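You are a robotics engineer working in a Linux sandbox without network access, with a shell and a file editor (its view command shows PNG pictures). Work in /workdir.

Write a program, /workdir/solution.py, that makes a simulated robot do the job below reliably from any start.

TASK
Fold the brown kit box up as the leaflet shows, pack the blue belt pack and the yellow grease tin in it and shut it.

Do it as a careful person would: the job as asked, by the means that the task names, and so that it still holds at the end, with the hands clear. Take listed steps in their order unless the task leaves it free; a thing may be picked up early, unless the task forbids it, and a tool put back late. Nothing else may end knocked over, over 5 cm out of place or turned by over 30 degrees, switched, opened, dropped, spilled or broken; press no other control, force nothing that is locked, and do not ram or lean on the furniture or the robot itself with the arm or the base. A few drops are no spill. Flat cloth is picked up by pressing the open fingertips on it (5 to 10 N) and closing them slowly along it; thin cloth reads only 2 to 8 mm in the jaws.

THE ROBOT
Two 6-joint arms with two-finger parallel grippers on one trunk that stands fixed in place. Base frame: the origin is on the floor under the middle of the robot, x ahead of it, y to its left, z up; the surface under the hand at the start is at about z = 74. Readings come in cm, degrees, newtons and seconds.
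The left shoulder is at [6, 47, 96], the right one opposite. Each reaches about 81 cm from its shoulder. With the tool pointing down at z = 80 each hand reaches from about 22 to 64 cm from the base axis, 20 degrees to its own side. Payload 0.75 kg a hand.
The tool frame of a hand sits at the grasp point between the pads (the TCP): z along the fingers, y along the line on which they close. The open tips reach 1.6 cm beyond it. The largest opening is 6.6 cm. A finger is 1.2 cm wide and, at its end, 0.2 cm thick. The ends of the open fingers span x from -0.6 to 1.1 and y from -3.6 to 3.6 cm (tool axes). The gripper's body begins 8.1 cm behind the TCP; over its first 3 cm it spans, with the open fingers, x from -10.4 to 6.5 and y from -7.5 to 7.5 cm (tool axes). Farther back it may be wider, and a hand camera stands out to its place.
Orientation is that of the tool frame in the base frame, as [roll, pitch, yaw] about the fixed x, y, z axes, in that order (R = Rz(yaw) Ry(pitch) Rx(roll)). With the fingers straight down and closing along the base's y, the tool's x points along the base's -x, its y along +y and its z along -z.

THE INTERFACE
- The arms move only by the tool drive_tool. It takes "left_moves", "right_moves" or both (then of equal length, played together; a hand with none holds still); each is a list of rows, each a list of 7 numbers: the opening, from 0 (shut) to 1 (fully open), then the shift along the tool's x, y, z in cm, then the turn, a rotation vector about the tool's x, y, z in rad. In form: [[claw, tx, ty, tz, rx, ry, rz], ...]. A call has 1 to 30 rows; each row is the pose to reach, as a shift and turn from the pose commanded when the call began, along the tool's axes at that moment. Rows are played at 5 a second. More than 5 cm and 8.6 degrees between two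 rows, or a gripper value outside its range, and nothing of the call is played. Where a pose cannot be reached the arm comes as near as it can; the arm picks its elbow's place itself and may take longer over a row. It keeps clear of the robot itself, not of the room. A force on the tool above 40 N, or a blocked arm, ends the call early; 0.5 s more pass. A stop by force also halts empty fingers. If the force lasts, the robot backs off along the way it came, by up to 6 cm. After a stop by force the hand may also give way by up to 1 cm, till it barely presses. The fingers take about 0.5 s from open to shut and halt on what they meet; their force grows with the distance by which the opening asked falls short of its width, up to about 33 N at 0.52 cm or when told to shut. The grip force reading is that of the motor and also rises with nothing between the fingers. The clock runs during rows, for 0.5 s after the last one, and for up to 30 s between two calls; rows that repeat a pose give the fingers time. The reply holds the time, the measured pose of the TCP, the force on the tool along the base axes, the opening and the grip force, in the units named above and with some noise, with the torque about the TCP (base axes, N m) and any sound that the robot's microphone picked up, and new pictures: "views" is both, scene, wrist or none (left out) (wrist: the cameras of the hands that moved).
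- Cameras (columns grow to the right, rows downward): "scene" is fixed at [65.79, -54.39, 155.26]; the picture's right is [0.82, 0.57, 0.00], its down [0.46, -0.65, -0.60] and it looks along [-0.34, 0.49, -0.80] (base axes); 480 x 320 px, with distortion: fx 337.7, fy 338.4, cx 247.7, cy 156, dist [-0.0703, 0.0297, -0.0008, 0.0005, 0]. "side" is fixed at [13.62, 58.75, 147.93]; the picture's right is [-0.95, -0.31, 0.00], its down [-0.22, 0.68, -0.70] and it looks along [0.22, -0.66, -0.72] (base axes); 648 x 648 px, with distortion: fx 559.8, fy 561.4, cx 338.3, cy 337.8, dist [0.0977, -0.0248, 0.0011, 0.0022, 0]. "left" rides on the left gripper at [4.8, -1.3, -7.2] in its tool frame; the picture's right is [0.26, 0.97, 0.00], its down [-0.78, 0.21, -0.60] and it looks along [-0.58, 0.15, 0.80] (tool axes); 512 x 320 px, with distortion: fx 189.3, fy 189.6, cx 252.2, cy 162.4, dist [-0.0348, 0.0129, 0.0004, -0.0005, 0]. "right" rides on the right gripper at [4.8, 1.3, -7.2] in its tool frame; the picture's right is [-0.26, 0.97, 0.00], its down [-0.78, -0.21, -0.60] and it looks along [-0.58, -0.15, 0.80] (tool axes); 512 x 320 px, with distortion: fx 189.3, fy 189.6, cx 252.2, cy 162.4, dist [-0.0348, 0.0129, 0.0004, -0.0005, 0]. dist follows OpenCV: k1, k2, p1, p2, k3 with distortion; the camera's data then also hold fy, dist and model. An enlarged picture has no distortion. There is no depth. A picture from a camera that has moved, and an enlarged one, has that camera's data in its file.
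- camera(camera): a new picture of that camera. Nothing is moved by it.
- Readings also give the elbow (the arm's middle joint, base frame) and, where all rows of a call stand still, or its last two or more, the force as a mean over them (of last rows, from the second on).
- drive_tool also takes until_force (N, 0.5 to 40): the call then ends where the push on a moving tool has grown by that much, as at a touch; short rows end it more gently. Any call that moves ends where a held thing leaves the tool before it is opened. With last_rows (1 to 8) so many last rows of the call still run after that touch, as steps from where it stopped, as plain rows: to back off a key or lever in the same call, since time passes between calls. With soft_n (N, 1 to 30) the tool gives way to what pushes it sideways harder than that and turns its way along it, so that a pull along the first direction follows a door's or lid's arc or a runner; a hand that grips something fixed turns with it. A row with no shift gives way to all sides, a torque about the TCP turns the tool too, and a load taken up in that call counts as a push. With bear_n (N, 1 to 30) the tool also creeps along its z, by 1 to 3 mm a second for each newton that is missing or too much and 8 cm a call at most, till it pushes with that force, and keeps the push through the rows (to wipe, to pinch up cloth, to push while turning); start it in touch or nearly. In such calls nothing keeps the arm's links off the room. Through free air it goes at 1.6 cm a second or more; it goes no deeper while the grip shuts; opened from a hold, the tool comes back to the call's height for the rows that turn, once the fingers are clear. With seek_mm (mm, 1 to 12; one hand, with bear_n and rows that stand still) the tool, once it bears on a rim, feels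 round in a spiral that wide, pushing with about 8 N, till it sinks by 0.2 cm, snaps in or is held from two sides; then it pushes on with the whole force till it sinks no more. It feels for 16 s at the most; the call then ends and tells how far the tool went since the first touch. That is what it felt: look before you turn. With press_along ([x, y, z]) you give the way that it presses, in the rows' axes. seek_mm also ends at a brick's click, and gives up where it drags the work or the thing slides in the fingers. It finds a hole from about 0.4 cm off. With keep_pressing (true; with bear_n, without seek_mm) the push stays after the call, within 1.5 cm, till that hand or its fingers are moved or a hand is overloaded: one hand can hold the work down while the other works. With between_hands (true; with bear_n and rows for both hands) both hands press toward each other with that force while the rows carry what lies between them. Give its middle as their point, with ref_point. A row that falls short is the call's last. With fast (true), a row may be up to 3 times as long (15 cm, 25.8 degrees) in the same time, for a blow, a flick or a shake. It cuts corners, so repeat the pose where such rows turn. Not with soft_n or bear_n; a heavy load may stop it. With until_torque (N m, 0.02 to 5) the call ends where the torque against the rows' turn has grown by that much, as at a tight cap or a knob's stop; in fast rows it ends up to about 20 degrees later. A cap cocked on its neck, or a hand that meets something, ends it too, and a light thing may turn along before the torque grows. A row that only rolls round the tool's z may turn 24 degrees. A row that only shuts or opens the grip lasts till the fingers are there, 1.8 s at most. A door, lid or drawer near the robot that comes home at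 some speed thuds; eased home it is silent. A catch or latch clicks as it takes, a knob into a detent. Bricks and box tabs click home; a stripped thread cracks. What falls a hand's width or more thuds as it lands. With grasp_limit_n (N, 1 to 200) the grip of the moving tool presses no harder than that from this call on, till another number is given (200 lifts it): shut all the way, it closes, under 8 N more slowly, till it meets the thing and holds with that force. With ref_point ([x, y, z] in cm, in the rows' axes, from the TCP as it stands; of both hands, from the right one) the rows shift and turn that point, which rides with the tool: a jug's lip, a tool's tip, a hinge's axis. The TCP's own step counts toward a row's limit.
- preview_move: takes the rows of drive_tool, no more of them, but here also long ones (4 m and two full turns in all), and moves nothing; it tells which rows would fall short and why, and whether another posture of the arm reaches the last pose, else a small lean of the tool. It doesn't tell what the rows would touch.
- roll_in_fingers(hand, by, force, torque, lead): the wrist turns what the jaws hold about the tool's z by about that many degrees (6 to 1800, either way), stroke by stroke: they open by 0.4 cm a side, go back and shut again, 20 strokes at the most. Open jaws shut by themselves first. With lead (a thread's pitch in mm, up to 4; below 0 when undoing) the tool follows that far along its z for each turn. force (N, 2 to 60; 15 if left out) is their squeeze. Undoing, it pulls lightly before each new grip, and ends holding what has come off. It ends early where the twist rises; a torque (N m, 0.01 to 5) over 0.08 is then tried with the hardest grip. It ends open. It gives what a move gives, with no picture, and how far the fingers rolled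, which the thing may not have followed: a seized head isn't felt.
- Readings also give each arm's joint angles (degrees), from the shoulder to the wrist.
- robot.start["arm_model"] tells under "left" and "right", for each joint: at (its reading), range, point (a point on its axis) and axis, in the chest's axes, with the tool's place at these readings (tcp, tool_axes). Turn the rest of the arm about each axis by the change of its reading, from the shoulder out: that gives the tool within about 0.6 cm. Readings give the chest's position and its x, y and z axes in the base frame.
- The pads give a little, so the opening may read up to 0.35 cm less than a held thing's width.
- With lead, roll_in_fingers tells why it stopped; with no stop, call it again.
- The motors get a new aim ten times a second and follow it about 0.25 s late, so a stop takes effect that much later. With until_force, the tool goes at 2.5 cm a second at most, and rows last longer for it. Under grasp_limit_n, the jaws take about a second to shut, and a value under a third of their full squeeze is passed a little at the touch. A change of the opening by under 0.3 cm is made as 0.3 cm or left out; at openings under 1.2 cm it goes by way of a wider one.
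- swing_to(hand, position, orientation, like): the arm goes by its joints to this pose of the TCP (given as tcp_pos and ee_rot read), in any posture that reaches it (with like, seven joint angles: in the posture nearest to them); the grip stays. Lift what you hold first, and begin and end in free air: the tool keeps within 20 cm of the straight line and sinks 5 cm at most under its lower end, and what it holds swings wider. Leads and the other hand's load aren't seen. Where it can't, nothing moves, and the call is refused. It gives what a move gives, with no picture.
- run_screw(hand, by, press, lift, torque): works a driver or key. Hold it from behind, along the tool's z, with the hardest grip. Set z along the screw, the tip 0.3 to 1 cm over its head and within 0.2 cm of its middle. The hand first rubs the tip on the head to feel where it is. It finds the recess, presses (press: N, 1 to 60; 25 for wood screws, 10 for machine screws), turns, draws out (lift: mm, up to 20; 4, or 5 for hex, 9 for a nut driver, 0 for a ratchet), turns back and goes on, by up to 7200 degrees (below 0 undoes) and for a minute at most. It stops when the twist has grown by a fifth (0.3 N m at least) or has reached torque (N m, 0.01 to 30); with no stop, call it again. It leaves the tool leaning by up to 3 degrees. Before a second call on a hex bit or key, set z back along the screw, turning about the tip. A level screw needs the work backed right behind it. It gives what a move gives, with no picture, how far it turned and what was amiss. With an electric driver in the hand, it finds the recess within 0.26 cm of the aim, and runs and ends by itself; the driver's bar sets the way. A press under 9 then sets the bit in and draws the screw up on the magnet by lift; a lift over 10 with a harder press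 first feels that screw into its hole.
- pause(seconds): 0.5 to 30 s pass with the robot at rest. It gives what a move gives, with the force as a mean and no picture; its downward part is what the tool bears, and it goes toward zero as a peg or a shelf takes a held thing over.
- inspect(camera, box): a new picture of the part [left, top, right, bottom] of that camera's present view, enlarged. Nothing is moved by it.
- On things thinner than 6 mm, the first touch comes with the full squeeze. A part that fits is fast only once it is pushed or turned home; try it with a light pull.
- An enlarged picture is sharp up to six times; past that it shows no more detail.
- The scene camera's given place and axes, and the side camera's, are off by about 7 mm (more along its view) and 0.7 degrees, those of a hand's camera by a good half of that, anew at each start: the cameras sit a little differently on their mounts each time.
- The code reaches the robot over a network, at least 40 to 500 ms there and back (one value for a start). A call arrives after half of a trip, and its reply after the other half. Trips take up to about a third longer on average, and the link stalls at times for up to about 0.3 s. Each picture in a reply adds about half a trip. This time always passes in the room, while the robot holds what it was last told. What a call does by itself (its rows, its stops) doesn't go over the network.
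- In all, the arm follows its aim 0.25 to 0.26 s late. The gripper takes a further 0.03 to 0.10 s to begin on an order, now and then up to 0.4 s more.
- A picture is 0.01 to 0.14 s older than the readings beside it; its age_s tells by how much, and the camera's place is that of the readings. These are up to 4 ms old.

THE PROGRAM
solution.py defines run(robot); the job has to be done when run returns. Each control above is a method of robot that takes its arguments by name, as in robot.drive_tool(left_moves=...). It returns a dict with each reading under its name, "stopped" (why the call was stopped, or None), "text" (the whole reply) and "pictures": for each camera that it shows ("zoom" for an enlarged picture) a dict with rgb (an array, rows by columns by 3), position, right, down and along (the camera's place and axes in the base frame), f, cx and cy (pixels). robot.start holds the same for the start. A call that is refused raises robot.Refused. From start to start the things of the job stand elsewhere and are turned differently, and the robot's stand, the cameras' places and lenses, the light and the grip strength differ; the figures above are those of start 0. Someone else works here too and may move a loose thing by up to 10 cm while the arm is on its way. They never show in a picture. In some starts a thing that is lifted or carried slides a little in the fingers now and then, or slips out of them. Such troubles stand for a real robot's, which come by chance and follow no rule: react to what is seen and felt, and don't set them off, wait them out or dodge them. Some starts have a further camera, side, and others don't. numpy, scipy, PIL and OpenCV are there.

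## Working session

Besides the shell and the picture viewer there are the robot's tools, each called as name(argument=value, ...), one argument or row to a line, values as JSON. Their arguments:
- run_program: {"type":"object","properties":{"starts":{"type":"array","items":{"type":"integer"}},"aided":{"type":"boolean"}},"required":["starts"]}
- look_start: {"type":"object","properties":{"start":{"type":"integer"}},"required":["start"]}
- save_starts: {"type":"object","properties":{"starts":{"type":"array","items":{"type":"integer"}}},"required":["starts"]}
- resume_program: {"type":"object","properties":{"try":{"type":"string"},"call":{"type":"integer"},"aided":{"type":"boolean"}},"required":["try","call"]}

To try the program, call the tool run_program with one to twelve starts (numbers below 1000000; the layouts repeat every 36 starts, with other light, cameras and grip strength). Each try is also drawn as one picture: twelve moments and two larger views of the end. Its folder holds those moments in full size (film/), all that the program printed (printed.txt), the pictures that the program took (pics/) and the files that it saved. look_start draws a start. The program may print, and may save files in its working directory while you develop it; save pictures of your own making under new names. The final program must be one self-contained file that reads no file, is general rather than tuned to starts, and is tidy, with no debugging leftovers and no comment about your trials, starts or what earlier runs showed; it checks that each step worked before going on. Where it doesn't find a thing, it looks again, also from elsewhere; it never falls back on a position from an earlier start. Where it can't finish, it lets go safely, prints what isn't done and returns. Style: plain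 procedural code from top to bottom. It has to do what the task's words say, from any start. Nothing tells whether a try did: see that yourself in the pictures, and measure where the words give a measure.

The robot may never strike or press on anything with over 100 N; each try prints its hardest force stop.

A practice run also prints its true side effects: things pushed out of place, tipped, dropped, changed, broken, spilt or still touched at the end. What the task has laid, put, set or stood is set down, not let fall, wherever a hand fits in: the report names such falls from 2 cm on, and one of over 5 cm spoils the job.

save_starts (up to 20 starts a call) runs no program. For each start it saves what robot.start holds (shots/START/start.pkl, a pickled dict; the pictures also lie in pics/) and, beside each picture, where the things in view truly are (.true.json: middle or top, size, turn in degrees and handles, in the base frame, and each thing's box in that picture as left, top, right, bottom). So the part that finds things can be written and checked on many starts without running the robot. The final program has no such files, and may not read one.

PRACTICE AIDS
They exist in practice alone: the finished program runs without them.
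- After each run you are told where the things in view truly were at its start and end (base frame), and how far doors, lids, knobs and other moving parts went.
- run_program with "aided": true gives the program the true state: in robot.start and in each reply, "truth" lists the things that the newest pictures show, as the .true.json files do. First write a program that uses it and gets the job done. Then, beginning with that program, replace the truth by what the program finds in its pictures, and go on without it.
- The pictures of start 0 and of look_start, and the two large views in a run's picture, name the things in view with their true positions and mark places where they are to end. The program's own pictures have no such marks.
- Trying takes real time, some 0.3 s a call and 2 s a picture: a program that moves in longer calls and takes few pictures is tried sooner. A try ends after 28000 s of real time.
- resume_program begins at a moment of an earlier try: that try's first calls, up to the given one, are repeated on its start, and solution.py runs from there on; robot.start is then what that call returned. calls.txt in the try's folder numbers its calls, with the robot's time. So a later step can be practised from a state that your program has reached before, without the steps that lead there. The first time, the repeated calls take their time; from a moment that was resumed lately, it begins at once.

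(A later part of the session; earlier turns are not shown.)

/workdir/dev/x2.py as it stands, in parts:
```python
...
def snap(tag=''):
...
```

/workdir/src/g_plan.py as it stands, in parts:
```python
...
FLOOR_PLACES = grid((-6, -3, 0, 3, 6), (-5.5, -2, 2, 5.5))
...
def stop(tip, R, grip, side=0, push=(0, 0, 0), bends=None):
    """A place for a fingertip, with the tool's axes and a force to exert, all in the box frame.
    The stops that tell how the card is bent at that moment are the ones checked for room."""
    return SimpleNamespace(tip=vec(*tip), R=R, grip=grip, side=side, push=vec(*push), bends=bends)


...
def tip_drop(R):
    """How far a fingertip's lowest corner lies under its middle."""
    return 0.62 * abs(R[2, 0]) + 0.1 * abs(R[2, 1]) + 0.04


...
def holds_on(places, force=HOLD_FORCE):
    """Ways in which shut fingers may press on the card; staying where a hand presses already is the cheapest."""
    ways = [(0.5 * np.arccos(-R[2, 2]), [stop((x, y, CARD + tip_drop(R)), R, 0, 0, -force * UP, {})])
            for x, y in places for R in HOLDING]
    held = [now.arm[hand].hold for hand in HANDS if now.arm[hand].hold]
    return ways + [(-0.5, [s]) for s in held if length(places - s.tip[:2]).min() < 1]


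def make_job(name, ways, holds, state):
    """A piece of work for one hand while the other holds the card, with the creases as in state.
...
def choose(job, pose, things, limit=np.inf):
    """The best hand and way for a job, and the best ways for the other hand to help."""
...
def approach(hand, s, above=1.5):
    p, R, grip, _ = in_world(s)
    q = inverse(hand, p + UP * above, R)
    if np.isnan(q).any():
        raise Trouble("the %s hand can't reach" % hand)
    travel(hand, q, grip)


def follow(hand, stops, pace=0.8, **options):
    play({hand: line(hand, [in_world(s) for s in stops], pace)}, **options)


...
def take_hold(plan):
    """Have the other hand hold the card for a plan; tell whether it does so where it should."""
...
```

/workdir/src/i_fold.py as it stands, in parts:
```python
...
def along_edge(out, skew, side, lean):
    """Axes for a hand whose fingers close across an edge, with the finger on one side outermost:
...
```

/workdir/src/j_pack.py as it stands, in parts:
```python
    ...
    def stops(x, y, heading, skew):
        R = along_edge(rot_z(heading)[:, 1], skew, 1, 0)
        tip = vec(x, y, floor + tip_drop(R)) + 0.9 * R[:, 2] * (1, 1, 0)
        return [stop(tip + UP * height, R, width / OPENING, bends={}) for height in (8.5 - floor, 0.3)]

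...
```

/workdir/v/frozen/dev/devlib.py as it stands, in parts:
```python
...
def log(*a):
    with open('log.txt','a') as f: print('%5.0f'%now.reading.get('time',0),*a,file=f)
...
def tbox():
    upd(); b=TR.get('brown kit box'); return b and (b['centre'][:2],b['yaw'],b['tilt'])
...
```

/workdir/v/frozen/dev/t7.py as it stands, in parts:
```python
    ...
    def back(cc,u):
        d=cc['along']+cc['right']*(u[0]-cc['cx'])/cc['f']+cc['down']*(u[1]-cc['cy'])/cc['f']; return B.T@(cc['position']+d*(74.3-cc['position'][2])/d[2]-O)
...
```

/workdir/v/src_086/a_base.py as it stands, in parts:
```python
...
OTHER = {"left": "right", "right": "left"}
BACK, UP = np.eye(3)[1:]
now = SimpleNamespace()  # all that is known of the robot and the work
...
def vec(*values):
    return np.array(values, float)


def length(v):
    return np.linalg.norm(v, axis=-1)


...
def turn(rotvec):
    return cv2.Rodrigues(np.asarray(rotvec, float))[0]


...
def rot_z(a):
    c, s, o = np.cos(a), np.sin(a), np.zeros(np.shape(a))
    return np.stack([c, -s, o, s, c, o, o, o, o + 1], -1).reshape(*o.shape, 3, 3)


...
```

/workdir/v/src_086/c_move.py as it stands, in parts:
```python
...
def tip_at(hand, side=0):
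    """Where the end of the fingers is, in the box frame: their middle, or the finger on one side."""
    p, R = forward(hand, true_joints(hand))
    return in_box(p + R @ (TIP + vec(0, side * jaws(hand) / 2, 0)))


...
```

```bash
cd /workdir && cat src/h_shift.py src/j_pack.py src/k_lid.py
```

```text
# ---------------------------------------------------------------- sliding the box

DRAG_FORCE = 11
TRUNK = 10  # card that is pushed under the robot's plate must stay this far ahead
EASY = 2.3  # for a plan that costs more, a better place is sought for the box
SPAN = vec(1, 1, 22)  # how far the card's ends go for each change of its pose
DRAG_PLACES = {"floor": FLOOR_PLACES, "back": LID_PLACES, "front": grid((-6, 0, 6), (-10.3, -16.3))}
CHANCE = np.random.default_rng(0)


def along_slide(points, goal, count=8):
    """Where points of the box frame are at some moments of a straight slide to a pose."""
    return np.array([points @ R.T + t for R, t in map(box_axes, np.linspace(now.box, goal, count))])


def slide_is_clear(rim, goal, things):
    """Whether the card gets to a pose without nearing the leaflet, the robot, the table's edge or a loose thing."""
    points = along_slide(rim, goal)
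    gaps = [leaflet_gap(points), points[..., 0] - TRUNK, np.where(rim[:, 2] > SLOT, plate_gap(points), np.inf),
            table_gap(along_slide(np.zeros((1, 3)), goal)) - 8]
    gaps = np.array([gap.min(1) for gap in gaps + [thing_gap(thing, points) for thing in things]])
    return (gaps >= np.minimum(gaps[:, :1] - 0.2, 1.3)).all()


def best_pose(jobs, later, things, bound):
    """Search by chance, far and wide and then round the best find, for a pose within a straight slide at which
    one of some jobs is easy, and as many of the others and the later ones as can be."""
    def consider(pose, total):
        if total >= best.cost or not slide_is_clear(rim, pose, things):
            return False
        limit = min(3 * EASY, 1 + (best.cost - total) / 2)
        plans = sorted((choose(job, pose, things, max(limit, EASY)) for job in jobs), key=lambda plan: plan.cost)
        total += 2 * max(0, plans[0].cost - 1) if plans[0].hand else np.inf
        total += sum(0.6 * np.clip(plan.cost - 1, 0, EASY - 1) for plan in plans[1:])
        for job in later:
            if total < best.cost:
                total += 0.4 * max(0, choose(job, pose, things, EASY).cost - 1)
        if total < best.cost:
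            best.cost, best.pose, best.plan = total, pose, plans[0]
        return True

    def consider_move(pose):
        return consider(pose, 0.5 + length((pose - now.box) * SPAN) / 30)

    rim = folded(RIM_PANEL, RIM, now.angles)[::2, 0]
    best = SimpleNamespace(cost=bound, pose=None)
    consider(now.box, 0)
    tried = 0
    for _ in range(2500):
        anywhere = vec(39, 0, now.box[2]) + CHANCE.uniform(-1, 1, 3) * (14, 24, 1.3)
        tried += consider_move(now.box + (anywhere - now.box) * CHANCE.choice((0.3, 1, 1)))
        if tried > (80 if best.pose is not None else 400):
            break
    for spread in np.geomspace(5, 0.7, 60) if best.pose is not None else ():
        consider_move(best.pose + CHANCE.normal(0, spread, 3) / SPAN)
    return best


def rate_slide(hand, ways, goal):
    """The ways that a hand can keep to while the box slides to a pose, cheapest first, as rate gives them."""
    costs = np.full((3, len(ways.stops)), np.inf)
    swept = np.zeros((len(ways.stops), 3, len(RADII), 3))
    poses = np.linspace(now.box, goal, 3)
    for k, pose in enumerate(poses):
        index, costs_there, swept_there = rate(hand, ways, pose, now.things, 3, len(ways.stops))
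        costs[k, index], swept[index, k] = costs_there, swept_there[:, 0]
    costs[:, np.ptp([postures(hand, ways, pose)[:, 0, 5] for pose in poses], axis=0) > 2] = np.inf
    index = np.argsort(costs.max(0))[:400]
    return index, costs.max(0)[index], swept[index]


def tow(goal):
    """Pinch a raised side wall and slide the box to a pose by it; tell whether a hand was found that can do so."""
    def pinch(name, shift, R, width, rise=0):
        tip = hinge(name)[0] + (0, shift, 3.2 + rise + tip_drop(R))
        return stop(tip, R, width / OPENING, bends={} if width else None)

    ways = [(abs(skew) / 90 + abs(shift) / 12, [pinch(name, shift, R, *how) for how in ((4, 3.5), (4, 0), (0, 0))])
            for name in SIDES if abs(now.angles[name] - 90) < 15
            for shift, skew, side in product((0, -4, 4), SKEWS, (1, -1))
            for R in [along_edge(PANELS[name].out, skew, side, 0)]]
    if not ways:
        return False
    ways = bundle(ways, [(raised(card_points()),)] * 2)
    cost, hand, i = min((costs[0], hand, index[0]) for hand in HANDS for index, costs, _ in [rate_slide(hand, ways, goal)])
    if np.isinf(cost):
        return False
    stops = ways.stops[i]
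    retire(OTHER[hand])
    approach(hand, stops[0], 0.1)
    follow(hand, stops, rest=3)
    if jaws(hand) > 0.08:
        play({hand: line(hand, [in_world(stops[2], pose) for pose in slide_poses(goal)])}, rest=2)
        now.box = goal
    follow(hand, [stops[1]], rest=2)
    follow(hand, [stops[0]], rest=0)
    return True


def slide_poses(goal):
    return np.linspace(now.box, goal, int(length((goal - now.box) * SPAN) / 0.8) + 2)


def drag_holds(goal):
    """Places far apart at which both hands can press on flat card all the way to a pose, or None."""
    places = [places for name, places in DRAG_PLACES.items() if now.angles[name] < 8]
    ways = bundle(holds_on(np.vstack(places), DRAG_FORCE), [(raised(card_points()),)])
    (lefts, left_costs, left_swept), (rights, right_costs, right_swept) = (rate_slide(hand, ways, goal) for hand in HANDS)
    best = 8, None
    for left, cost, swept in zip(lefts, left_costs, left_swept):
        total = cost + right_costs + 25 / (length(ways.tip[rights, 0] - ways.tip[left, 0]) + 0.1)
        near = np.flatnonzero(total < best[0])
        if len(near):
            gaps = np.min([arm_gap(right_swept[near, k], swept[k]) for k in range(3)], 0)
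            total = total[near] + tightness(gaps - 1.5, 3)
            if total.min() < best[0]:
                best = total.min(), {"left": ways.stops[left][0], "right": ways.stops[rights[near[total.argmin()]]][0]}
    return best[1]


def drag(goal):
    """Press on the card with both hands and slide it to a pose; tell whether places were found to do so."""
    holds = drag_holds(goal)
    if not holds:
        return False
    for hand in HANDS:
        retire(hand)
    if all(touch_down(hand, s) for hand, s in holds.items()):
        paths = {}
        for hand, s in holds.items():
            places = [in_world(s, pose) for pose in slide_poses(goal)]
            ahead = 0.45 * DRAG_FORCE * unit(places[-1][0] - places[0][0] + 1e-6)
            paths[hand] = line(hand, places[:1] + [(p, R, grip, push + ahead) for p, R, grip, push in places])
        play(paths, rest=2)
        now.box = goal
    for hand in HANDS:
        let_go(hand)
    return True


def slide_box(goal):
    """Slide the box to a pose, in as many legs as it takes."""
    for hand in HANDS:
        let_go(hand)
    far = np.inf
    for near in (0.5, 1.5, 1.5, 1.5, 1.5, 1.5):
        before, far = far, length((goal - now.box) * SPAN)
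        legs = [now.box + (goal - now.box) * share for share in (1, 0.5, 0.25)]
        short = [now.box + (leg - now.box) * min(1, 18 / (far + 0.1)) for leg in legs]
        if not (near < far < before - 1 and (any(map(tow, legs)) or any(map(drag, short)))):
            return
        look_at_box()

# ---------------------------------------------------------------- carrying the loose things

GRIP_SKEWS = (0, 14, -14, 28, -28, 42, -42)
RELEASE = 5.9  # how far the jaws open to let a thing go


def pose_in_box(pose):
    return vec(*in_box(vec(*pose[:2], TABLE))[:2], pose[2] - now.box[2])


def grasps(thing, poses, floor, width, card):
    """Ways down to a thing that lies in one of some poses of the box frame, with the pose and the skew of each."""
    def stops(x, y, heading, skew):
        R = along_edge(rot_z(heading)[:, 1], skew, 1, 0)
        tip = vec(x, y, floor + tip_drop(R)) + 0.9 * R[:, 2] * (1, 1, 0)
        return [stop(tip + UP * height, R, width / OPENING, bends={}) for height in (8.5 - floor, 0.3)]

    headings = np.radians(np.arange(0, 360, 180 if thing.size[0] > OPENING else 20))
    options = list(product(poses, headings, GRIP_SKEWS))
    ways = bundle([(abs(skew) / 80, stops(x, y, yaw + heading, skew)) for (x, y, yaw), heading, skew in options],
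                  [(raised(card),)] * 2)
    ways.poses, _, ways.skews = zip(*options)
    return ways


def carry_job(thing, targets, floor):
    """Ways to take a thing, wherever the box may be by then, and ways to set it down in one of some poses."""
    card, others = card_points(), [other for other in now.things if other is not thing]
    picks = grasps(thing, [pose_in_box(thing.pose)], 0, OPENING, card[:0])
    picks.rated = {hand: rate(hand, picks, now.box, others) for hand in HANDS}
    puts = grasps(thing, targets, floor, RELEASE, card)
    return SimpleNamespace(name=thing.name, thing=thing, picks=picks, puts=puts, helps=[], card=card[::3], tree=raised(card))


def match_grasps(job, pose):
    """To stay level, a thing has to be taken and set down with the same skew: pair each way of setting it down
    with the best such way of taking it, with the box at a pose."""
    R, t = box_axes(pose)
    job.work = SimpleNamespace(**{**vars(job.puts), "costs": {}, "picks": {}})
    for hand, (index, costs, swept) in job.picks.rated.items():
        costs = 0.5 * costs + tightness(card_gap((swept - t) @ R, job.tree).min(1, initial=9) - 0.5, 2)
        cheapest = {job.picks.skews[index[k]]: (costs[k], job.picks.stops[index[k]]) for k in np.argsort(-costs)}
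        extra, job.work.picks[hand] = zip(*(cheapest.get(skew, (np.inf, None)) for skew in job.puts.skews))
        job.work.costs[hand] = job.puts.costs[hand] + extra


def carry(plan):
    """Take a thing and set it down; tell whether it stayed in the fingers till then."""
    def holding():
        return abs(jaws(hand) - (thing.size[1] - 0.2)) < 0.6

    def gripping(s, push=0):
        return stop(s.tip, s.R, 0, 0, -push * UP)

    hand, thing, put = plan.hand, plan.job.thing, plan.stops
    pick = plan.job.work.picks[hand][plan.index]
    let_go(hand)
    retire(OTHER[hand])
    approach(hand, pick[0], 0)
    follow(hand, pick, rest=2)
    if tip_at(hand)[2] - pick[1].tip[2] < 0.9:
        follow(hand, [gripping(pick[1])], rest=4)
    held = holding()
    if held:
        things, now.things = now.things, [other for other in now.things if other is not thing]
        now.arm[hand].load = thing.size[0] / 2 + 1
        try:
            follow(hand, [gripping(pick[0])], 1.2, carrying=True)
            play({hand: route(hand, inverse(hand, *in_world(gripping(put[0]))[:2]), 0)}, carrying=True)
            follow(hand, [gripping(put[1], 2)], rest=2, carrying=True)
            held = holding()
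        except Trouble:
            held = False
        now.things, now.arm[hand].load = things, 0
    p, R = forward(hand, now.arm[hand].q)
    height = put[0].tip[2] - tip_at(hand)[2]
    play({hand: line(hand, [(p, R, RELEASE / OPENING)])}, rest=3)
    play({hand: line(hand, [(p + UP * max(height, 0), R, RELEASE / OPENING)])}, rest=0)
    if held:
        x, y, yaw = plan.job.work.poses[plan.index]
        thing.pose = vec(*world(x, y, 0)[:2], yaw + now.box[2])
    return held


def free_places(thing, keep_clear):
    """Poses in the box frame, out of the way, where a thing can lie on the table away from some points."""
    spots = grid(range(24, 58, 2), range(-44, 1, 2), (TABLE,))
    free = cKDTree(keep_clear[:, :2]).query(spots[:, :2])[0] > thing.size[0] / 2 + 3
    free &= (table_gap(spots) > 8) & (leaflet_gap(spots) > 9)
    for other in now.things:
        free &= thing_gap(other, spots) > (9 if other is not thing else 1)
    spots = sorted(spots[free], key=lambda spot: -length(spot[:2] - (32, 0)))
    return [pose_in_box(vec(x, y, yaw)) for x, y, _ in spots[:24:3] for yaw in np.radians((0, 45, 90, 135))]


def set_aside(thing, keep_clear):
    """Put a thing on a free place of the table; tell whether that worked."""
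    for _ in range(3):
        look_at_thing(thing)
        places = free_places(thing, keep_clear)
        plan = places and choose(carry_job(thing, places, 0), now.box, now.things)
        if not (plan and plan.hand):
            return False
        if carry(plan):
            return True
    return False


def top_of(thing, pose):
    """Points over a thing's top, as it lies in the box in some pose."""
    spots = grid(*(np.linspace(-side / 2, side / 2, int(side) + 2) for side in thing.size[:2]), (CARD + thing.size[2],))
    if thing.size[0] < OPENING:
        spots = spots[length(spots[:, :2]) < thing.size[0] / 2 + 0.15]
    return spots @ rot_z(pose[2]).T + (*pose[:2], 0)


def pack_job(name, state):
    """A thing goes into the left or the right half of the box, as far as can be from what is there already."""
    def gap(pose):
        return min([cdist(top_of(thing, pose), top).min() for top in now.packed] + [1.5])

    thing = next(thing for thing in now.things if thing.name == name)
    poses = [vec(x, 0.4, np.pi / 2) for x in (3.6, -3.6) + (5, -5) * len(now.packed)]
    return carry_job(thing, [pose for pose in poses if gap(pose) == max(map(gap, poses))], CARD)


def check_packed(thing):
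    """Look at a thing; it is packed if it lies in the box, clear of where the wings and the flap go."""
    look_at_thing(thing)
    top = top_of(thing, pose_in_box(thing.pose))
    if np.abs(top[:, 0]).max() < 8.6 and np.abs(top[:, 1] - 0.7).max() < 7:
        now.packed.append(top)
        now.things = [other for other in now.things if other is not thing]


def pack(plan):
    carry(plan)
    look_at_box()
    check_packed(plan.job.thing)

# ---------------------------------------------------------------- shutting the lid

SWING = ((14, 0), (22, 2), (30, 5), (42, 7), (54, 8), (66, 9), (78, 10), (90, 11),
         (90, 25), (90, 40), (90, 54))  # the back wall's and the lid's creases on the way over
TUCK = ((54, 68, 3.2), (54, 85, 3.2), (54, 102, 3.2), (55, 120, 3.2), (64, 127, 3.1), (72, 128, 2.8),
        (78, 113, 2.3))  # the lid's and the flap's creases on the way in, and how far from its fold the flap is pushed


def hoist_stops(skew, side, follows):
    """Pinch the flap and lift the flat lid by it till the back wall's crease gives; then let it down again.
    The less the hand's lean follows the lid, the more the flap is bent back."""
    def at(angle, width, rise=0, pull=0, checked=False):
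        lean = 15 - follows * angle
        tip = vec(0, 7.65, CARD / 2) + 19.6 * spoke(BACK, angle) + (1.9 + rise) * spoke(BACK, 90 - lean)
        return stop(tip, along_edge(BACK, skew, side, lean), width / OPENING, 0, pull * spoke(BACK, angle),
                    {"back": angle, "flap": 90 - lean - angle} if checked else None)

    return ([at(0, 5.5, 3.8), at(0, 5.5, checked=True), at(0, 0)]
            + [at(a, 0, 0, 2, a == 75) for a in np.linspace(12, 75, 7)]
            + [at(a, 0) for a in (62, 49, 36, 23)] + [at(20, 3), at(20, 3, 4.5)])


def under_lid(R, back, lid, force=1.0, checked=False):
    """Shut fingers behind the lid, some way down from the flap's fold. While the lid is flatter than
    the fingers lean, it is their side that carries the fold."""
    A, t = placements({**now.angles, "back": back, "lid": lid})["lid"]
    depth = np.interp(back + lid, (100, 144), (4.2, 5.8))
    if back + lid < 63:
        tip = A @ vec(0, 27.36, 0) + t + 0.3 * BACK + depth * turn(vec(np.radians(21), 0, 0)) @ R[:, 2]
    else:
        tip = A @ vec(0, 27.36 - depth, -0.25) + t
    return stop(tip, R, 0, 0, force * spoke(BACK, back + lid + 90), {"back": back, "lid": lid} if checked else None)


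def lid_stops(skew, side, follows):
    """Once the lid stays up a little, the fingers get under it, swing it over and press it down."""
    R = along_edge(BACK, skew, side, 48)
    return (hoist_stops(skew, side, follows) + [stop((0, 31, 2), R, 0, bends={"back": 20})]
            + [under_lid(R, back, lid, np.interp(lid, (0, 11, 40), (0, 1, 2.5)), lid in (8, 25)) for back, lid in SWING]
            + [under_lid(R, 90, lid, 4, lid == 78) for lid, _, _ in TUCK[3:]]
            + [under_lid(R, 90, lid, 3) for lid in (84, 90)])


def guide_stops(skew, side, lean):
    """The other hand holds the box by its front wall, with the fingertips across it so that they stay out of its
    seams. Then it goes round the flap's edge, and pushes on the flap's face so that it passes behind that wall."""
    def on_flap(lid, flap, depth, off=0):
        A, t = placements({**now.angles, "back": 90, "lid": lid, "flap": flap})["flap"]
        tip = A @ vec(0, 27.25 + depth, 0) + t - (tip_drop(A.T @ R) + off) * A[:, 2]
        return stop(tip, R, 0, 0, A[:, 2] * max(flap - 70, 0) / 14, {} if (lid, flap, depth) == TUCK[3] else None)

    R = along_edge(-BACK, skew, side, lean) @ rot_z(np.pi / 2)
    return ([stop((0, -6.9, 5.6 + tip_drop(R)), R, 0, 0, (0, 4, -15), {})]
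            + [stop((0, y, z), R, 0) for y, z in ((-7, 6.5), (-7.5, 7.3), (-11, 8))]
            + [stop((0, -11.8, 14), R, 0, bends={}), on_flap(*TUCK[0], 3)] + [on_flap(*row) for row in TUCK])


def lid_job(name, state):
    ways = [(abs(skew) / 40 + 2 - 3 * follows, lid_stops(skew, side, follows))
            for skew, side, follows in product(SKEWS[:5], (1, -1), (0.66, 0.5, 0.35))]
    holds = [(abs(skew) / 60 + (lean < 45) * 0.1, guide_stops(skew, side, lean))
             for skew, side, lean in product(SKEWS[:7], (1, -1), (38, 46))]
    job = make_job(name, ways, holds, state)
    job.helps[0][0].costs = dict.fromkeys(HANDS, vec(*(cost for cost, _ in holds)))  # these fingers are meant to touch
    return job


def hoist_lid(hand, stops):
    """Lift the flat lid by its flap, if the pads feel that, and see how the lid stands afterwards."""
    approach(hand, stops[0], 0.1)
    follow(hand, stops[:3], rest=3)
    if jaws(hand) > 0.08:
        follow(hand, stops[3:], 1.0, rest=0)
        now.angles["back"] = 20
    else:
        follow(hand, stops[1::-1], rest=0)
    look_at_box("back")


def tuck_flap(hand, lowering, steering):
    """Push the flap in and lower the lid, both hands in step; tell whether both kept to their paths.
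    If the flap's edge lands on the front wall, the lid goes up again and the flap is pushed farther in."""
    guide = OTHER[hand]
    now.arm[guide].hold = None
    follow(guide, steering[1:4], 0.7, rest=0)
    for farther in (0, 0.7, 1.4):
        pushes = [stop(s.tip + farther * BACK, s.R, 0, 0, s.push) for s in steering[6:]]
        follow(guide, steering[4:6] + pushes[:3], 0.7, rest=0)
        for low, push in zip(lowering[1:], pushes[3:]):
            play({hand: line(hand, [in_world(low)], 0.5), guide: line(guide, [in_world(push)], 0.5)})
            push_home(guide, push, 5, 0.4)
            push_home(hand, low, 6, 0.4)
            kept = tip_at(hand)[2] < low.tip[2] + 0.8 and tip_at(guide)[1] > push.tip[1] - 1.2
            if not kept:
                break
        follow(guide, [stop(push.tip + (0, -4.5, 3.5), push.R, 0)], 0.5)
        if kept:
            return True
        follow(hand, lowering[:1], 0.5)
    return False


def shut_lid(plan):
    """Swing the lid over, steer its flap in and press it down, and see whether it stays shut."""
    hand, guide = plan.hand, OTHER[plan.hand]
    if now.angles["back"] < 13:
        for name in WINGS:
            look_at_box(name)
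        if still_open(WINGS):
            return
        hoist_lid(hand, plan.stops[:16])
    if now.angles["back"] < 13 or not now.arm[guide].hold:
        return
    passed = sum(back + lid < now.angles["back"] + now.angles["lid"] - 22 for back, lid in SWING[:-1])
    swing, flap = plan.stops[17 + passed:28], now.angles["flap"]
    entry = stop(swing[0].tip + 7 * BACK, swing[0].R, 0)
    approach(hand, entry, 0.5)
    follow(hand, [entry] + swing, 1.0)
    push_home(hand, swing[-1], 5, 0.4)
    down = tuck_flap(hand, plan.stops[27:32], plan.helps[0])
    if down:
        follow(hand, plan.stops[32:], 0.4, rest=2)
        push_home(hand, plan.stops[-1], 8, 0.2)
        down = tip_at(hand)[2] < plan.stops[-1].tip[2] + 0.7
        follow(hand, [stop(plan.stops[-1].tip + 3 * UP, entry.R, 0)], 0.3)
        now.angles.update(back=90, lid=90, flap=90)
    else:
        follow(hand, plan.stops[27:22:-1] + [stop(plan.stops[23].tip + 12 * BACK, entry.R, 0)])
        now.angles.update(back=54, lid=40)
    retire(guide)
    retire(hand)
    look_at_box("lid")
    now.shut = down and now.angles["lid"] > 84 and now.angles["back"] > 82
    now.angles["flap"] = 90 if now.shut else flap
```

```bash
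cd /workdir && grep -c truth src/*.py | tr '\n' ' '; echo; cat dev/x2.py | head -150; ls runs | tail -30 | tr '\n' ' '
```

```text
src/a_base.py:0 src/b_box.py:0 src/c_move.py:0 src/d_room.py:0 src/e_see.py:0 src/f_look.py:0 src/g_plan.py:0 src/h_shift.py:0 src/i_fold.py:0 src/j_pack.py:0 src/k_lid.py:0 src/l_run.py:0 

import traceback
sh=lambda n:n if isinstance(n,str) or n is None else n[0][0]+''.join('+-'[k<0] for k in n[1:])
def things_true(): upd(); return [(TR[n]['centre'],TR[n]['yaw'],TR[n].get('tilt')) for n in ('blue belt pack','yellow grease tin') if n in TR]
def both():
    upd(); o=[]
    for n,k in SH.items():
        t,m=TR.get(n,{}).get('now',0),now.angles[KEY[n]]
        if (abs(t-LASTA.get(k,(0,0))[0])>2.5 or abs(m-LASTA.get(k,(0,0))[1])>4): o.append('%s=%.0f/%.0f'%(k,t,m)); LASTA[k]=(t,m)
    return ' '.join(o)
LASTA={}
def boxerr():
    b=tbox()
    if not b: return ''
    e=deg(now.box)-vec(*b[0],b[1]); e[2]=(e[2]+180)%360-180
    return '(%.0f,%.0f,%.0f) e(%.1f,%.1f,%.1f)'%(*deg(now.box),*e)
STRICT=[False]; FAILS=[]
class Enough(Exception): pass
def _act(r,plan):
    n=plan.job.name; ok=n not in still_open(['front'] if n=='top' else [n])
    log('DONE' if ok else 'FAILED',sh(n),both(),boxerr())
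    if not ok:
        snap(); FAILS.append(n)
        if STRICT[0] or len(FAILS)>4: raise Enough()
for _n in ('raise_panel','turn_ear','lift_front','lock_front','shut_lid','pack'): hook(_n,after=_act)
WORK={k:(a,globals()[b.__name__],c) for k,(a,b,c) in WORK.items()}
def _hold(plan):
    s=plan.stops[0]; log('PLAN',sh(plan.job.name),plan.hand[0],'%.1f'%plan.cost,v1(s.tip[:2]),v1(s.R[:2,2]),s.side,'hold',v1(plan.helps[0][0].tip[:2]),v1(plan.helps[0][0].R[:2,2]))
hook('take_hold',before=_hold,after=lambda r,p: r or log('HOLD FAILED'))
v1=lambda v:'('+','.join(('%.1f'%x).replace('.0','').replace('-0,','0,') for x in v)+')'
LF=[None,None]
hook('fit_outline',after=lambda r,*a: LF.__setitem__(0,r))
hook('guess_shape',after=lambda r,sht,n,e: LF.__setitem__(1,[*r[0].values(),r[1]]))
def _rb(r,shot,names,m):
    if not r: log('  read_box failed',shot.n,shot.hand,sh(names),'share %.2f'%LF[0].share,LF[0].count,names and np.array(LF[1]))
hook('read_box',after=_rb)
hook('slide_box',before=lambda g: log('SLIDE to',v1(deg(g))))
hook('drag',after=lambda r,g: r and log('  drag',boxerr())); hook('tow',after=lambda r,g: r and log('  tow',boxerr()))
hook('prise_once',after=lambda r,*a: log('  prise %.0f'%r))
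hook('hoist_lid',after=lambda r,*a: log('  lift',angs(),'|',mine()))
hook('carry',after=lambda r,p: log('CARRY',p.job.name,p.hand[0],'%.1f'%p.cost,r,deg(p.job.thing.pose),things_true()))
hook('look_at_thing',after=lambda r,t: log('  seen',t.name,deg(t.pose),deg(pose_in_box(t.pose))))
hook('survey',after=lambda r: log('leaflet',now.leaflet.foot,'edge',now.table.inward[:,0],now.table.corner,[deg(t.pose) for t in now.things]))
_print=print
def print(*a,**k):
    if 'file' in k: return _print(*a,**k)
    _print(*a); log('PRINT',*a)
    if a[0].startswith('Trying'):
        FAILS.append(0)
        if STRICT[0] or len(FAILS)>4: raise Enough()
_run=run
def run(robot):
    try: _run(robot)
    except Enough: pass
    except Exception: log(traceback.format_exc()); raise
    finally: log('END',angs(),things_true()); dump()
import copy,base64
def _ck(*a):
    st={k:v for k,v in vars(now).items() if k not in ('robot','reading','failed')}
    pickle.dump(st,open('ck_%d_%.0f.pkl'%(CALLS[0],now.reading['time']),'wb'))
CALLS=[0]
hook('look_at_box',after=_ck); hook('survey',after=_ck); hook('look_at_thing',after=_ck)
def snap(tag=''):
    for c in ('scene','side'):
        cam=now.robot.start['pictures'].get(c) if 'pictures' in now.robot.start else None
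        cam=cam or SNAPCAM.get(c)
        if not cam: continue
        eye,axes=given_pose(cam); u=project(cam,(world(0,SNAPY[0],5)-eye)@axes); r=cam['f']*19/length(world(0,0,0)-eye)
        H,W=(320,480) if c=='scene' else (648,648)
        b=[int(max(0,u[0]-r)),int(max(0,u[1]-r)),int(min(W,u[0]+r)),int(min(H,u[1]+r))]
        cv2.imwrite('snap_%04.0f%s_%s.png'%(now.reading['time'],tag,c),now.robot.inspect(camera=c,box=b)['pictures']['zoom']['rgb'][...,::-1])
SNAPCAM={}; SNAPY=[4]
_play=play
def play(*a,**k):
    try: return _play(*a,**k)
    except Trouble: snap(); raise
VERBOSE=set(); INOP=[None]
_follow=follow
def some(keys): return ' '.join(w for w in angs().split() if w.split('=')[0] in keys.split())
def heard(): return re.findall('heard:.*',now.reading['text'])
def follow(hand,stops,pace=0.8,**o):
    if INOP[0] is None: return _follow(hand,stops,pace,**o)
    for i,s in enumerate(stops):
        _follow(hand,[s],pace,**{**o,'rest':o.get('rest',1) if i==len(stops)-1 else 0})
        log('    ',hand[0],s.tip,'off',tip_at(hand,s.side)-s.tip,'w %.1f'%jaws(hand),some(INOP[0]),*heard())
def verbose(fn,keys,cond=lambda p:True):
    def b(p,*a):
        if cond(p): upd(now.robot.camera(camera='scene')); INOP[0]=keys
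    hook(fn,before=b,after=lambda *a: INOP.__setitem__(0,None))
    global WORK; WORK={k:(a,globals()[b.__name__],c) for k,(a,b,c) in WORK.items()}
def restore(robot,blob,n):
    CALLS[0]=n
    for c in ('scene','side'):
        try: SNAPCAM[c]=robot.camera(camera=c)['pictures'][c]; CALLS[0]+=1
        except robot.Refused: pass
    vars(now).update(pickle.loads(base64.b64decode(blob))); now.robot=Spy(robot); now.reading=robot.start; now.failed=[]; now.shut=False
    if not hasattr(now,'table'): now.table=SimpleNamespace(inward=now.edge.axes[:,:2],corner=vec(now.edge.distance,-50 if now.edge.axes[0,0]>.9 else -68))
    for a in now.arm.values(): a.load=0
    now.packed=[p if np.ndim(p) else grid((2*p,5*p),(-4,0,4),(2.3,)) for p in now.packed]
class Spy:
    def __init__(s,r): s.r=r; s.Refused=r.Refused; s.start=r.start
    def __getattr__(s,n):
        def f(*a,**k):
            r=getattr(s.r,n)(*a,**k); CALLS[0]+=1
            if n not in('camera','inspect'):
                with open('texts.txt','a') as o: _print('%.1f'%r['time'],n,{h:len(k.get(h+'_moves',[])) for h in HANDS},' | '.join(l for l in r['text'].split('\n') if not re.match(r'(time|left_|right_|chest|truth|left joints|right joints)',l)),(upd(r),angs0())[1],'W=%.1f/%.1f'%tuple(r[h+'_gripper_width'] for h in HANDS),*[(r[h+'_joint angles'],r[h+'_force']) for h in HANDS],file=o)
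            return r
        return f
_run2=run
def run(robot): _run2(Spy(robot))

def angs0(): return ' '.join(f"{s}={TR[n]['now']:.0f}" for n,s in SH.items() if n in TR and abs(TR[n]['now'])>0.9)
068_start3 068_start32 068_start9 069_start32 070_start32 071_start32 072_start32 073_start32 074_start25 075_start25 076_start25 077_start25 078_start36 078_start39 078_start47 078_start58 079_start39 080_start39 081_start39 082_start39 083_start36 083_start37 083_start39 083_start58 084_start36 085_start36 086_start39 087_start36 088_start36 089_start36 
```

```bash
cd /workdir && for d in runs/07[5-9]* runs/08[0-3]*; do f=$(find $d -name log.txt | head -1); [ -n "$f" ] && grep -H -A3 "PLAN front" $f | grep -v seen | cut -c1-260 | sed 's#runs/##; s#/[a-z/]*log.txt##'; done | head -60
```

```text
075_start25:  528 PLAN front r 2.2 (0,-15) (-0.4,0.4) 1 hold (0,5.5) (0.1,-0.7)
075_start25-  533      r [  0.   -14.97   1.81] off [0.04 0.04 0.12] w 0.6 LS=86 RS=85 LF=91 RF=91 FW=31 WT=5 IW=57
075_start25-  534      r [  0.   -12.57   1.81] off [ 0.06 -0.61  0.15] w 0.5 LS=86 RS=85 LF=91 RF=91 FW=30 WT=5 IW=59
075_start25-  535      r [  0.   -11.39   3.3 ] off [0.04 0.2  0.7 ] w 0.6 LS=86 RS=85 LF=91 RF=91 FW=57 WT=5 IW=57
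076_start25:  528 PLAN front r 2.2 (0,-14.7) (-0.4,0.4) 1 hold (0,5.5) (0.1,-0.7)
076_start25-  533      r [  0.   -14.71   6.36] off [-0.12 -0.21 -0.14] w 6.0 LS=86 RS=85 LF=91 RF=91 FW=31 WT=5 IW=57
076_start25-  534      r [  0.   -12.91   6.3 ] off [0.07 0.07 0.04] w 6.0 LS=86 RS=85 LF=91 RF=91 FW=31 WT=5 IW=62
076_start25-  535      r [  0.   -10.72   7.11] off [ 0.09  0.01 -0.1 ] w 6.0 LS=86 RS=85 LF=91 RF=91 FW=44 WT=6 IW=74
077_start25:  528 PLAN front r 2.2 (0,-14.7) (-0.4,0.5) 1 hold (0,5.5) (0.1,-0.7)
077_start25-  533      r [  0.   -14.71   6.16] off [-0.16 -0.29 -0.25] w 6.0 LS=86 RS=85 LF=91 RF=91 FW=31 WT=5 IW=57
077_start25-  534      r [  0.   -12.91   6.1 ] off [0.06 0.05 0.  ] w 6.0 LS=86 RS=85 LF=91 RF=91 FW=31 WT=5 IW=62
077_start25-  535      r [  0.   -11.04   6.82] off [ 0.06  0.02 -0.05] w 6.0 LS=86 RS=85 LF=91 RF=91 FW=43 WT=6 IW=72
078_start39:  671 PLAN front r 1.9 (0,-14.6) (-0.2,0.5) 1 hold (0,5.5) (0.1,-0.7)
078_start39-  732   read_box failed 42 left front share 0.61 114 [78.   55.   55.   33.95]
078_start39-  740 FAILED front LS=89/84 RS=89/75 LF=90/92 FW=90/84 WT=23/10 IW=132/10 (39,-1,-12) e(0.0,0.2,-0.1)
078_start39:  740 PLAN front r 2.4 (0,-9.4) (-0.2,0.5) 1 hold (0,5.5) (0.1,-0.7)
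078_start39-  756 HOLD FAILED
078_start39:  756 PLAN front r 1.8 (0,-1.1) (-0.4,0.5) 1 hold (0,5.5) (0.1,-0.7)
078_start39-  776 PRINT Trying again, since a hand was stopped in row 15 (right hand): the force on the tool passed its limit at 41 N (the readings are from after the stop); the commanded pose is now the measured one
078_start39:  780 PLAN front r 2.5 (0,-4.2) (-0.4,0.5) 1 hold (0,5.5) (0.1,-0.7)
078_start39-  802 FAILED front RS=90/94 LF=93/92 FW=52/48 WT=14/45 IW=79/49 (38,-2,-13) e(-0.0,0.3,0.4)
078_start39:  802 PLAN front r 2.5 (0,-10.4) (-0.2,0.5) 1 hold (0,5.5) (0.1,-0.7)
078_start39-  896 FAILED front LF=90/92 FW=88/66 WT=50/55 IW=105/55 (40,-2,-15) e(0.7,2.2,-0.0)
078_start39-  896 END LS=91 RS=90 LF=90 RF=90 LB=90 RB=90 FW=88 WT=50 IW=105 BW=1 LID=2 LW=1 FL=1 [([39.9, -28.1, 75.0], -62.0, 0), ([59.2, -22.9, 75.0], 170.0, 0)]
080_start39:  671 PLAN front r 1.9 (0,-14.6) (-0.2,0.5) 1 hold (0,5.5) (0.1,-0.7)
080_start39-  751 DONE front LS=89/90 RS=89/90 LF=90/90 RF=90/90 LB=90/90 RB=90/90 FW=90/90 WT=85/90 IW=94/90 (38,-0,-13) e(-0.1,-0.0,0.8)
080_start39-  751 END LS=89 RS=89 LF=90 RF=90 LB=90 RB=90 FW=90 WT=85 IW=94 [([39.9, -28.1, 75.0], -62.0, 0), ([59.2, -22.9, 75.0], 170.0, 0)]
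081_start39:  802 PLAN front r 1.1 (0,-10.4) (-0.2,0.5) 1 hold (0,5.5) (0.1,-0.7)
081_start39-  834 press [-7.   -6.95  5.97] [[-0.63 -0.72 -0.3 ]
081_start39- [-0.6   0.69 -0.4 ]
081_start39- [ 0.49 -0.07 -0.87]] roller [ 0.   -7.15  0.87] [-0.21  0.   -0.98] FW 90.6 WT 56.2 IW 122.4 yb 0.69
082_start39:  802 PLAN front r 1.1 (0,-10.4) (-0.2,0.5) 1 hold (0,5.5) (0.1,-0.7)
082_start39-  835 press [-7.   -6.95  5.97] [[-0.63 -0.72 -0.3 ]
082_start39- [-0.6   0.69 -0.4 ]
082_start39- [ 0.49 -0.07 -0.87]] roller [ 0.   -7.14  0.87] [-0.21  0.   -0.98] FW 90.5 WT 56.8 IW 121.8 yb 0.70
083_start36:  823 PLAN front l 1.7 (0,-14.7) (0.2,0.5) -1 hold (0,5.5) (-0.1,-0.5)
083_start36-  909 DONE front LS=91/90 LF=90/90 RF=90/90 FW=90/90 WT=94/90 IW=85/90 (42,2,192) e(0.0,1.0,0.5)
083_start36-  909 SLIDE to (46.3,8.2,132)
083_start36-  947   tow (42,2,192) e(-2.2,24.7,54.5)
083_start37:  714 PLAN front r 2.1 (0,-15) (-0.2,0.5) 1 hold (0,5.5) (-0.1,-0.7)
083_start37-  794 DONE front RS=89/90 LF=90/90 FW=90/90 WT=90/90 IW=89/90 (40,-2,2) e(-0.3,0.3,0.1)
083_start37-  794 SLIDE to (42.7,-6.9,13.3)
083_start37-  824   tow (43,-7,13) e(-0.2,0.0,0.3)
083_start39:  508 PLAN front r 2.0 (0,-14.4) (-0.4,0.5) 1 hold (0,5.5) (0.1,-0.7)
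083_start39-  570 DONE front RS=89/90 FW=90/90 WT=81/90 IW=98/90 (33,2,-25) e(-0.1,-0.0,0.5)
083_start39-  570 SLIDE to (48.4,-8.3,48.4)
083_start39-  608   tow (48,-8,48) e(-0.1,0.2,0.4)
083_start58:  569 PLAN front r 2.3 (0,-14.8) (-0.2,0.5) 1 hold (0,5.5) (-0.1,-0.7)
083_start58-  639 DONE front LS=89/90 RS=90/90 FW=90/90 WT=88/90 IW=91/90 (39,1,367) e(0.2,-0.1,-0.2)
083_start58-  639 SLIDE to (39.5,-10.1,371.7)
083_start58-  670   tow (40,-10,372) e(0.1,-0.5,-1.3)
```

```bash
cd /workdir && cat dev/y93.py | head -40; cat rs.py; cat mk.sh; cat lg.sh; ls runs/083_start37 | head -80 | tr '\n' ' '; sed -n 1,12p src/f_look.py; grep -n "def attitudes" -A8 src/*.py
```

```text
def exp():
    global VIEWING
    VIEWING=attitudes((10,30,42,52),10); rng=np.random.default_rng(1); out=[]
    for hand in HANDS:
        q,merits=box_views(hand); log(hand,len(q),merits.max()); q=q[merits>merits.max()-2.2]; log(len(q),np.degrees(q.min(0)),np.degrees(q.max(0)))
        chosen=[now.arm[hand].q]; w=(2,2,2,1.3,1.5,0.7)
        for _ in range(30): chosen.append(q[cdist(q*w,np.array(chosen)*w).min(1).argmax()])
        left=chosen[1:]
        while left:
            travel(hand,left.pop(np.argmin(length(np.array(left)-now.arm[hand].q))),1,rest=3)
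            shot=shoot(hand); f=fit_outline(shot,now.box,(2,2,1.5,3,3,3))
            log(np.degrees(shot.q).round(),f.count,'%.2f'%f.share,f.origin-box_axes()[1],np.degrees(rotvec_of(f.axes@box_axes()[0].T)))
            eye,axes=viewpoint(shot)
            out.append(dict(hand=hand,q=shot.q,drift=now.arm[hand].drift,eye=eye,axes=axes,origin=f.origin,faxes=f.axes,info=f.information,count=f.count,share=f.share))
        retire(hand)
    pickle.dump((out,now.box,{h:(now.arm[h].offset,now.arm[h].camera.error,now.arm[h].camera.at,now.arm[h].camera.axes) for h in HANDS},tbox()),open('cal.pkl','wb'))
#!/usr/bin/env python3
# rs.py run time extra.py : builds solution.py that restores the checkpoint and calls exp()
import sys,glob,base64,pickle,subprocess,re
run,t=sys.argv[1],float(sys.argv[2])
T=lambda f:float(re.findall(r'([\d.]+)\.pkl',f)[0])
f=min(glob.glob(f'runs/{run}/ck_*.pkl'),key=lambda f:abs(T(f)-t))
L=[l.split() for l in open(f'runs/{run}/calls.txt') if l[:1].isdigit()]
m=re.findall(r'ck_(\d+)_',f)
n=int(m[0]) if m else max(int(l[0]) for l in L if float(l[1])<T(f)+.5)
st=pickle.load(open(f,'rb'))
for a in st['arm'].values(): a.camera.cam={**a.camera.cam,'rgb':a.camera.cam['rgb'][...,:0]}; a.camera.cam.pop('truth',None)
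open('v/resume.py','w').write('''
def run(robot):
    restore(robot,%r,%d)
    try: exp()
    except Enough: pass
    except Exception: log(traceback.format_exc())
    finally: log('END',angs(),things_true()); dump()
'''%(base64.b64encode(pickle.dumps(st)),n))
subprocess.run(['./mk.sh','dev/x2.py','v/resume.py']+sys.argv[3:])
print('call',n,[l for l in L if int(l[0])==n],f)
#!/bin/bash
cd /workdir; cat src/[a-y]_*.py dev/devlib.py "$@" > solution.py; python3 -m py_compile solution.py
#!/bin/bash
# lg.sh [grep -v pattern] [width]: logs of the last run
cd /workdir; n=$(ls runs | tail -1 | cut -c1-3); for d in runs/${n}_*; do echo "== $d"; grep -v "${1:-^$}" $d/log.txt | cut -c1-${2:-200}; done
calls.txt ck_102_236.pkl ck_111_273.pkl ck_116_286.pkl ck_131_316.pkl ck_141_351.pkl ck_148_368.pkl ck_157_401.pkl ck_167_436.pkl ck_173_451.pkl ck_182_489.pkl ck_184_502.pkl ck_202_553.pkl ck_208_570.pkl ck_217_602.pkl ck_231_633.pkl ck_250_678.pkl ck_260_714.pkl ck_265_724.pkl ck_303_794.pkl ck_311_826.pkl ck_316_839.pkl ck_329_866.pkl ck_336_888.pkl ck_348_914.pkl ck_357_950.pkl ck_363_966.pkl ck_380_1000.pkl ck_382_1003.pkl ck_394_1038.pkl ck_396_1042.pkl ck_398_1046.pkl ck_408_1072.pkl ck_410_1075.pkl ck_418_1100.pkl ck_423_1114.pkl ck_425_1118.pkl ck_427_1121.pkl ck_433_1144.pkl ck_449_1195.pkl ck_54_111.pkl ck_64_155.pkl ck_75_180.pkl ck_82_199.pkl data.pkl film film.png log.txt pics printed.txt snap_0633_scene.png snap_0633_side.png solution.py texts.txt 
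# ---------------------------------------------------------------- choosing where to look from

def attitudes(tilts, spins):
    """The tool's axes for fingers that lean from straight down by some angles, every way round."""
    return np.array([turn(np.radians(tilt) * rot_z(heading)[0]) @ DOWN @ rot_z(spin) for tilt in tilts
                     for heading in np.linspace(0, 2 * np.pi, 1 + tilt // 3, endpoint=False)
                     for spin in np.linspace(0, 2 * np.pi, spins, endpoint=False)])


VIEWING = attitudes((0, 14, 28), 10)

src/f_look.py:4:def attitudes(tilts, spins):
src/f_look.py-5-    """The tool's axes for fingers that lean from straight down by some angles, every way round."""
src/f_look.py-6-    return np.array([turn(np.radians(tilt) * rot_z(heading)[0]) @ DOWN @ rot_z(spin) for tilt in tilts
src/f_look.py-7-                     for heading in np.linspace(0, 2 * np.pi, 1 + tilt // 3, endpoint=False)
src/f_look.py-8-                     for spin in np.linspace(0, 2 * np.pi, spins, endpoint=False)])
src/f_look.py-9-
src/f_look.py-10-
src/f_look.py-11-VIEWING = attitudes((0, 14, 28), 10)
src/f_look.py-12-
```

```bash
cd /workdir && cat > dev/y95.py <<'E'
def exp():
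    now.box=vec(*tbox()[0],np.radians(tbox()[1])) if tbox() else now.box
    def rise(h,tip,R,g,r,sd,extra=np.zeros(3)):
        follow(h,[stop(tip+r*UP+extra,R,g,sd)],0.6,rest=2)
        return tip_at(h,sd)[2]-tip[2]
    for skew,lean,g in CASES:
        ways=[]
        for x,sg,side in product((-7,-4,4,7),(1,-1),(1,-1)):
            R=along_edge(-BACK,sg*skew,side,lean)@rot_z(np.pi/2)
            sd=0 if not g else -1 if R[2,1]>0 else 1
            ways.append((0,[stop((x,-6.95,5.6+tip_drop(R)),R,g,sd,-30*UP,{'front':90})]))
        job=make_job('front',ways,holds_on(FLOOR_PLACES[FLOOR_PLACES[:,1]<3]),now.angles)
        plan=choose(job,now.box,now.things)
        if not plan.hand: log('no plan',skew,lean,g); continue
        h,s=plan.hand,plan.stops[0]; R=s.R; sd=s.side
        if not take_hold(plan): log('no hold'); continue
        log('CASE',skew,lean,g,h,s.tip,'hold',plan.helps[0][0].tip)
        approach(h,s)
        for y in (-7.6,-7.2,-6.9,-6.6,-6.35):
            tip=vec(s.tip[0],y,s.tip[2]); zs=[]
            follow(h,[stop(tip+1.2*UP,R,g,sd)],0.5,rest=0)
            for f in (5,20,28,33):
                if f>5: f=min(f,length(now.arm[h].push)+35-length(now.reading[h+'_force']))
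                follow(h,[stop(tip,R,g,sd,-f*UP)],0.5,rest=2); zs.append(tip_at(h,sd)-tip)
                if zs[-1][2]<-0.9: break
            follow(h,[stop(tip,R,g,sd,-5*UP)],0.5,rest=1); back=tip_at(h,sd)-tip
            r=rise(h,tip,R,g,1.6,sd)
            log(' y',y,'F %.0f'%f,'z',v2([z[2] for z in zs]),'dy',v2([z[1] for z in zs]),'back %.2f'%back[2],'rise %.2f'%r,'STUCK' if r<1 else '')
            if r<1:
                for name,act in (('open',lambda:rise(h,tip,R,0.4,1.6,sd)/1.6),('pull',lambda:rise(h,tip,R,0.4,3.5,sd)/3.5),
                                 ('in',lambda:rise(h,tip,R,0.4,2,sd,3*BACK)/2),('out',lambda:rise(h,tip,R,0.4,2,sd,-3*BACK)/2),
                                 ('lean+',lambda:rise(h,tip,turn(vec(0.45,0,0))@R,0.4,2,sd)/2),('lean-',lambda:rise(h,tip,turn(vec(-0.3,0,0))@R,0.4,2,sd)/2),
                                 ('along',lambda:rise(h,tip,R,0.4,2,sd,vec(4*np.sign(tip[0]),0,0))/2)):
                    k=act(); log('    ',name,'%.2f'%k,tip_at(h,sd)-tip,'pin',tip_at(OTHER[h])-plan.helps[0][0].tip)
                    if k>0.7: break
                else:
                    snap(); return
v2=lambda v:' '.join('%.2f'%x for x in v)
CASES=[(12,-4,0),(36,-4,0),(24,-14,0),(24,-26,0),(46,-14,0),(24,10,0),(24,-4,0.4),(36,-14,0.4),(12,-38,0)]
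E
./rs.py 083_start37 794 dev/y95.py
```

```text
call 303 [['303', '794.6', 's', 'camera']] runs/083_start37/ck_303_794.pkl
```

resume_program(
  try="083_start37",
  call=303,
  aided=true,
)

```text
start 37: the program ran to its end; ended at 1147 s after 210 calls; force stops 1, the hardest at 40 N; side effects: none; picture: runs/090_start37/film.png
truly, at the start (base frame, cm): brown kit box middle [39.8, 12.0, 74.1], turned 7.0 degrees; blue belt pack middle [23.9, -25.6, 75.0], turned 13.0 degrees; brown kit box inside top [39.8, 12.2, 74.3], turned 7.0 degrees; yellow grease tin middle [43.2, -13.0, 75.0], turned -49.0 degrees; brown kit box back wall middle [38.6, 22.3, 74.1], turned to -0.0 degrees (shut 90.0, open 0.0); brown kit box inner wall middle [41.6, -4.2, 74.1], turned to -0.0 degrees (shut 90.0, open 0.0); brown kit box left side middle [28.0, 10.6, 74.1], turned to -0.0 degrees (shut 90.0, open 0.0); brown kit box left back ear middle [26.9, 20.8, 74.1], turned to 0.0 degrees (shut 90.0, open 0.0); brown kit box wall top middle [41.3, -1.2, 74.1], turned to -0.0 degrees (shut 90.0, open 0.0); brown kit box right side middle [51.5, 13.4, 74.1], turned to -0.0 degrees (shut 90.0, open 0.0); brown kit box right back ear middle [50.3, 23.5, 74.1], turned to 0.0 degrees (shut 90.0, open 0.0); brown kit box front wall middle [41.0, 1.7, 74.1], turned to -0.0 degrees (shut 90.0, open 0.0); brown kit box lid middle [37.5, 32.0, 74.1], turned to 0.0 degrees (shut 90.0, open 0.0); brown kit box left front ear middle [29.2, 0.5, 74.1], turned to -0.0 degrees (shut 90.0, open 0.0); brown kit box left lid wing middle [26.8, 31.1, 74.1], turned to 0.0 degrees (shut 90.0, open 0.0); brown kit box right lid wing middle [48.1, 33.5, 74.1], turned to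 0.0 degrees (shut 90.0, open 0.0)
truly, at the end (base frame, cm): brown kit box middle [39.2, -2.7, 74.1], turned -1.0 degrees; blue belt pack middle [23.9, -25.6, 75.0], turned 13.0 degrees; brown kit box inside top [39.2, -2.5, 74.3], turned -1.0 degrees; yellow grease tin middle [45.9, -40.2, 75.0], turned -78.0 degrees; brown kit box right back ear middle [45.6, 5.2, 76.8], turned to 77.1 degrees (shut 90.0, open 0.0); brown kit box wall top middle [39.0, -10.0, 79.5], turned to 89.8 degrees (shut 90.0, open 0.0); brown kit box back wall middle [39.4, 7.7, 74.2], turned to 0.0 degrees (shut 90.0, open 0.0); brown kit box left front ear middle [32.8, -9.8, 76.8], turned to 89.6 degrees (shut 90.0, open 0.0); brown kit box inner wall middle [39.0, -9.6, 76.8], turned to 89.4 degrees (shut 90.0, open 0.0); brown kit box front wall middle [39.0, -10.3, 76.8], turned to 89.5 degrees (shut 90.0, open 0.0); brown kit box left back ear middle [33.1, 4.7, 76.8], turned to 92.9 degrees (shut 90.0, open 0.0); brown kit box right side middle [48.3, -2.9, 76.8], turned to 90.5 degrees (shut 90.0, open 0.0); brown kit box left side middle [30.0, -2.4, 76.8], turned to 89.8 degrees (shut 90.0, open 0.0); brown kit box right front ear middle [45.2, -10.1, 76.8], turned to 89.6 degrees (shut 90.0, open 0.0); brown kit box lid middle [39.7, 17.5, 74.2], turned to -0.0 degrees (shut 90.0, open 0.0); brown kit box right lid wing middle [50.4, 17.5, 74.2], turned to 0.2 degrees (shut 90.0, open 0.0)
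truly, parts that move: brown kit box back wall turns from 90 (shut) to 0 (open) degrees: -0 at the start, -0.9 to 7.9 on the way, 0 at the end; brown kit box inner wall turns from 90 (shut) to 0 (open) degrees: -0 at the start, -0.6 to 126.8 on the way, 89.4 at the end; brown kit box left side turns from 90 (shut) to 0 (open) degrees: -0 at the start, -0 to 161 on the way, 89.8 at the end; brown kit box left back ear turns from 90 (shut) to 0 (open) degrees: 0 at the start, -77.7 to 172 on the way, 92.9 at the end; brown kit box wall top turns from 90 (shut) to 0 (open) degrees: -0 at the start, -0.7 to 94.8 on the way, 89.8 at the end; brown kit box right side turns from 90 (shut) to 0 (open) degrees: -0 at the start, -0 to 160.9 on the way, 90.5 at the end; brown kit box right back ear turns from 90 (shut) to 0 (open) degrees: 0 at the start, -77.5 to 172 on the way, 77.1 at the end; brown kit box front wall turns from 90 (shut) to 0 (open) degrees: -0 at the start, -0.1 to 90.6 on the way, 89.5 at the end
```

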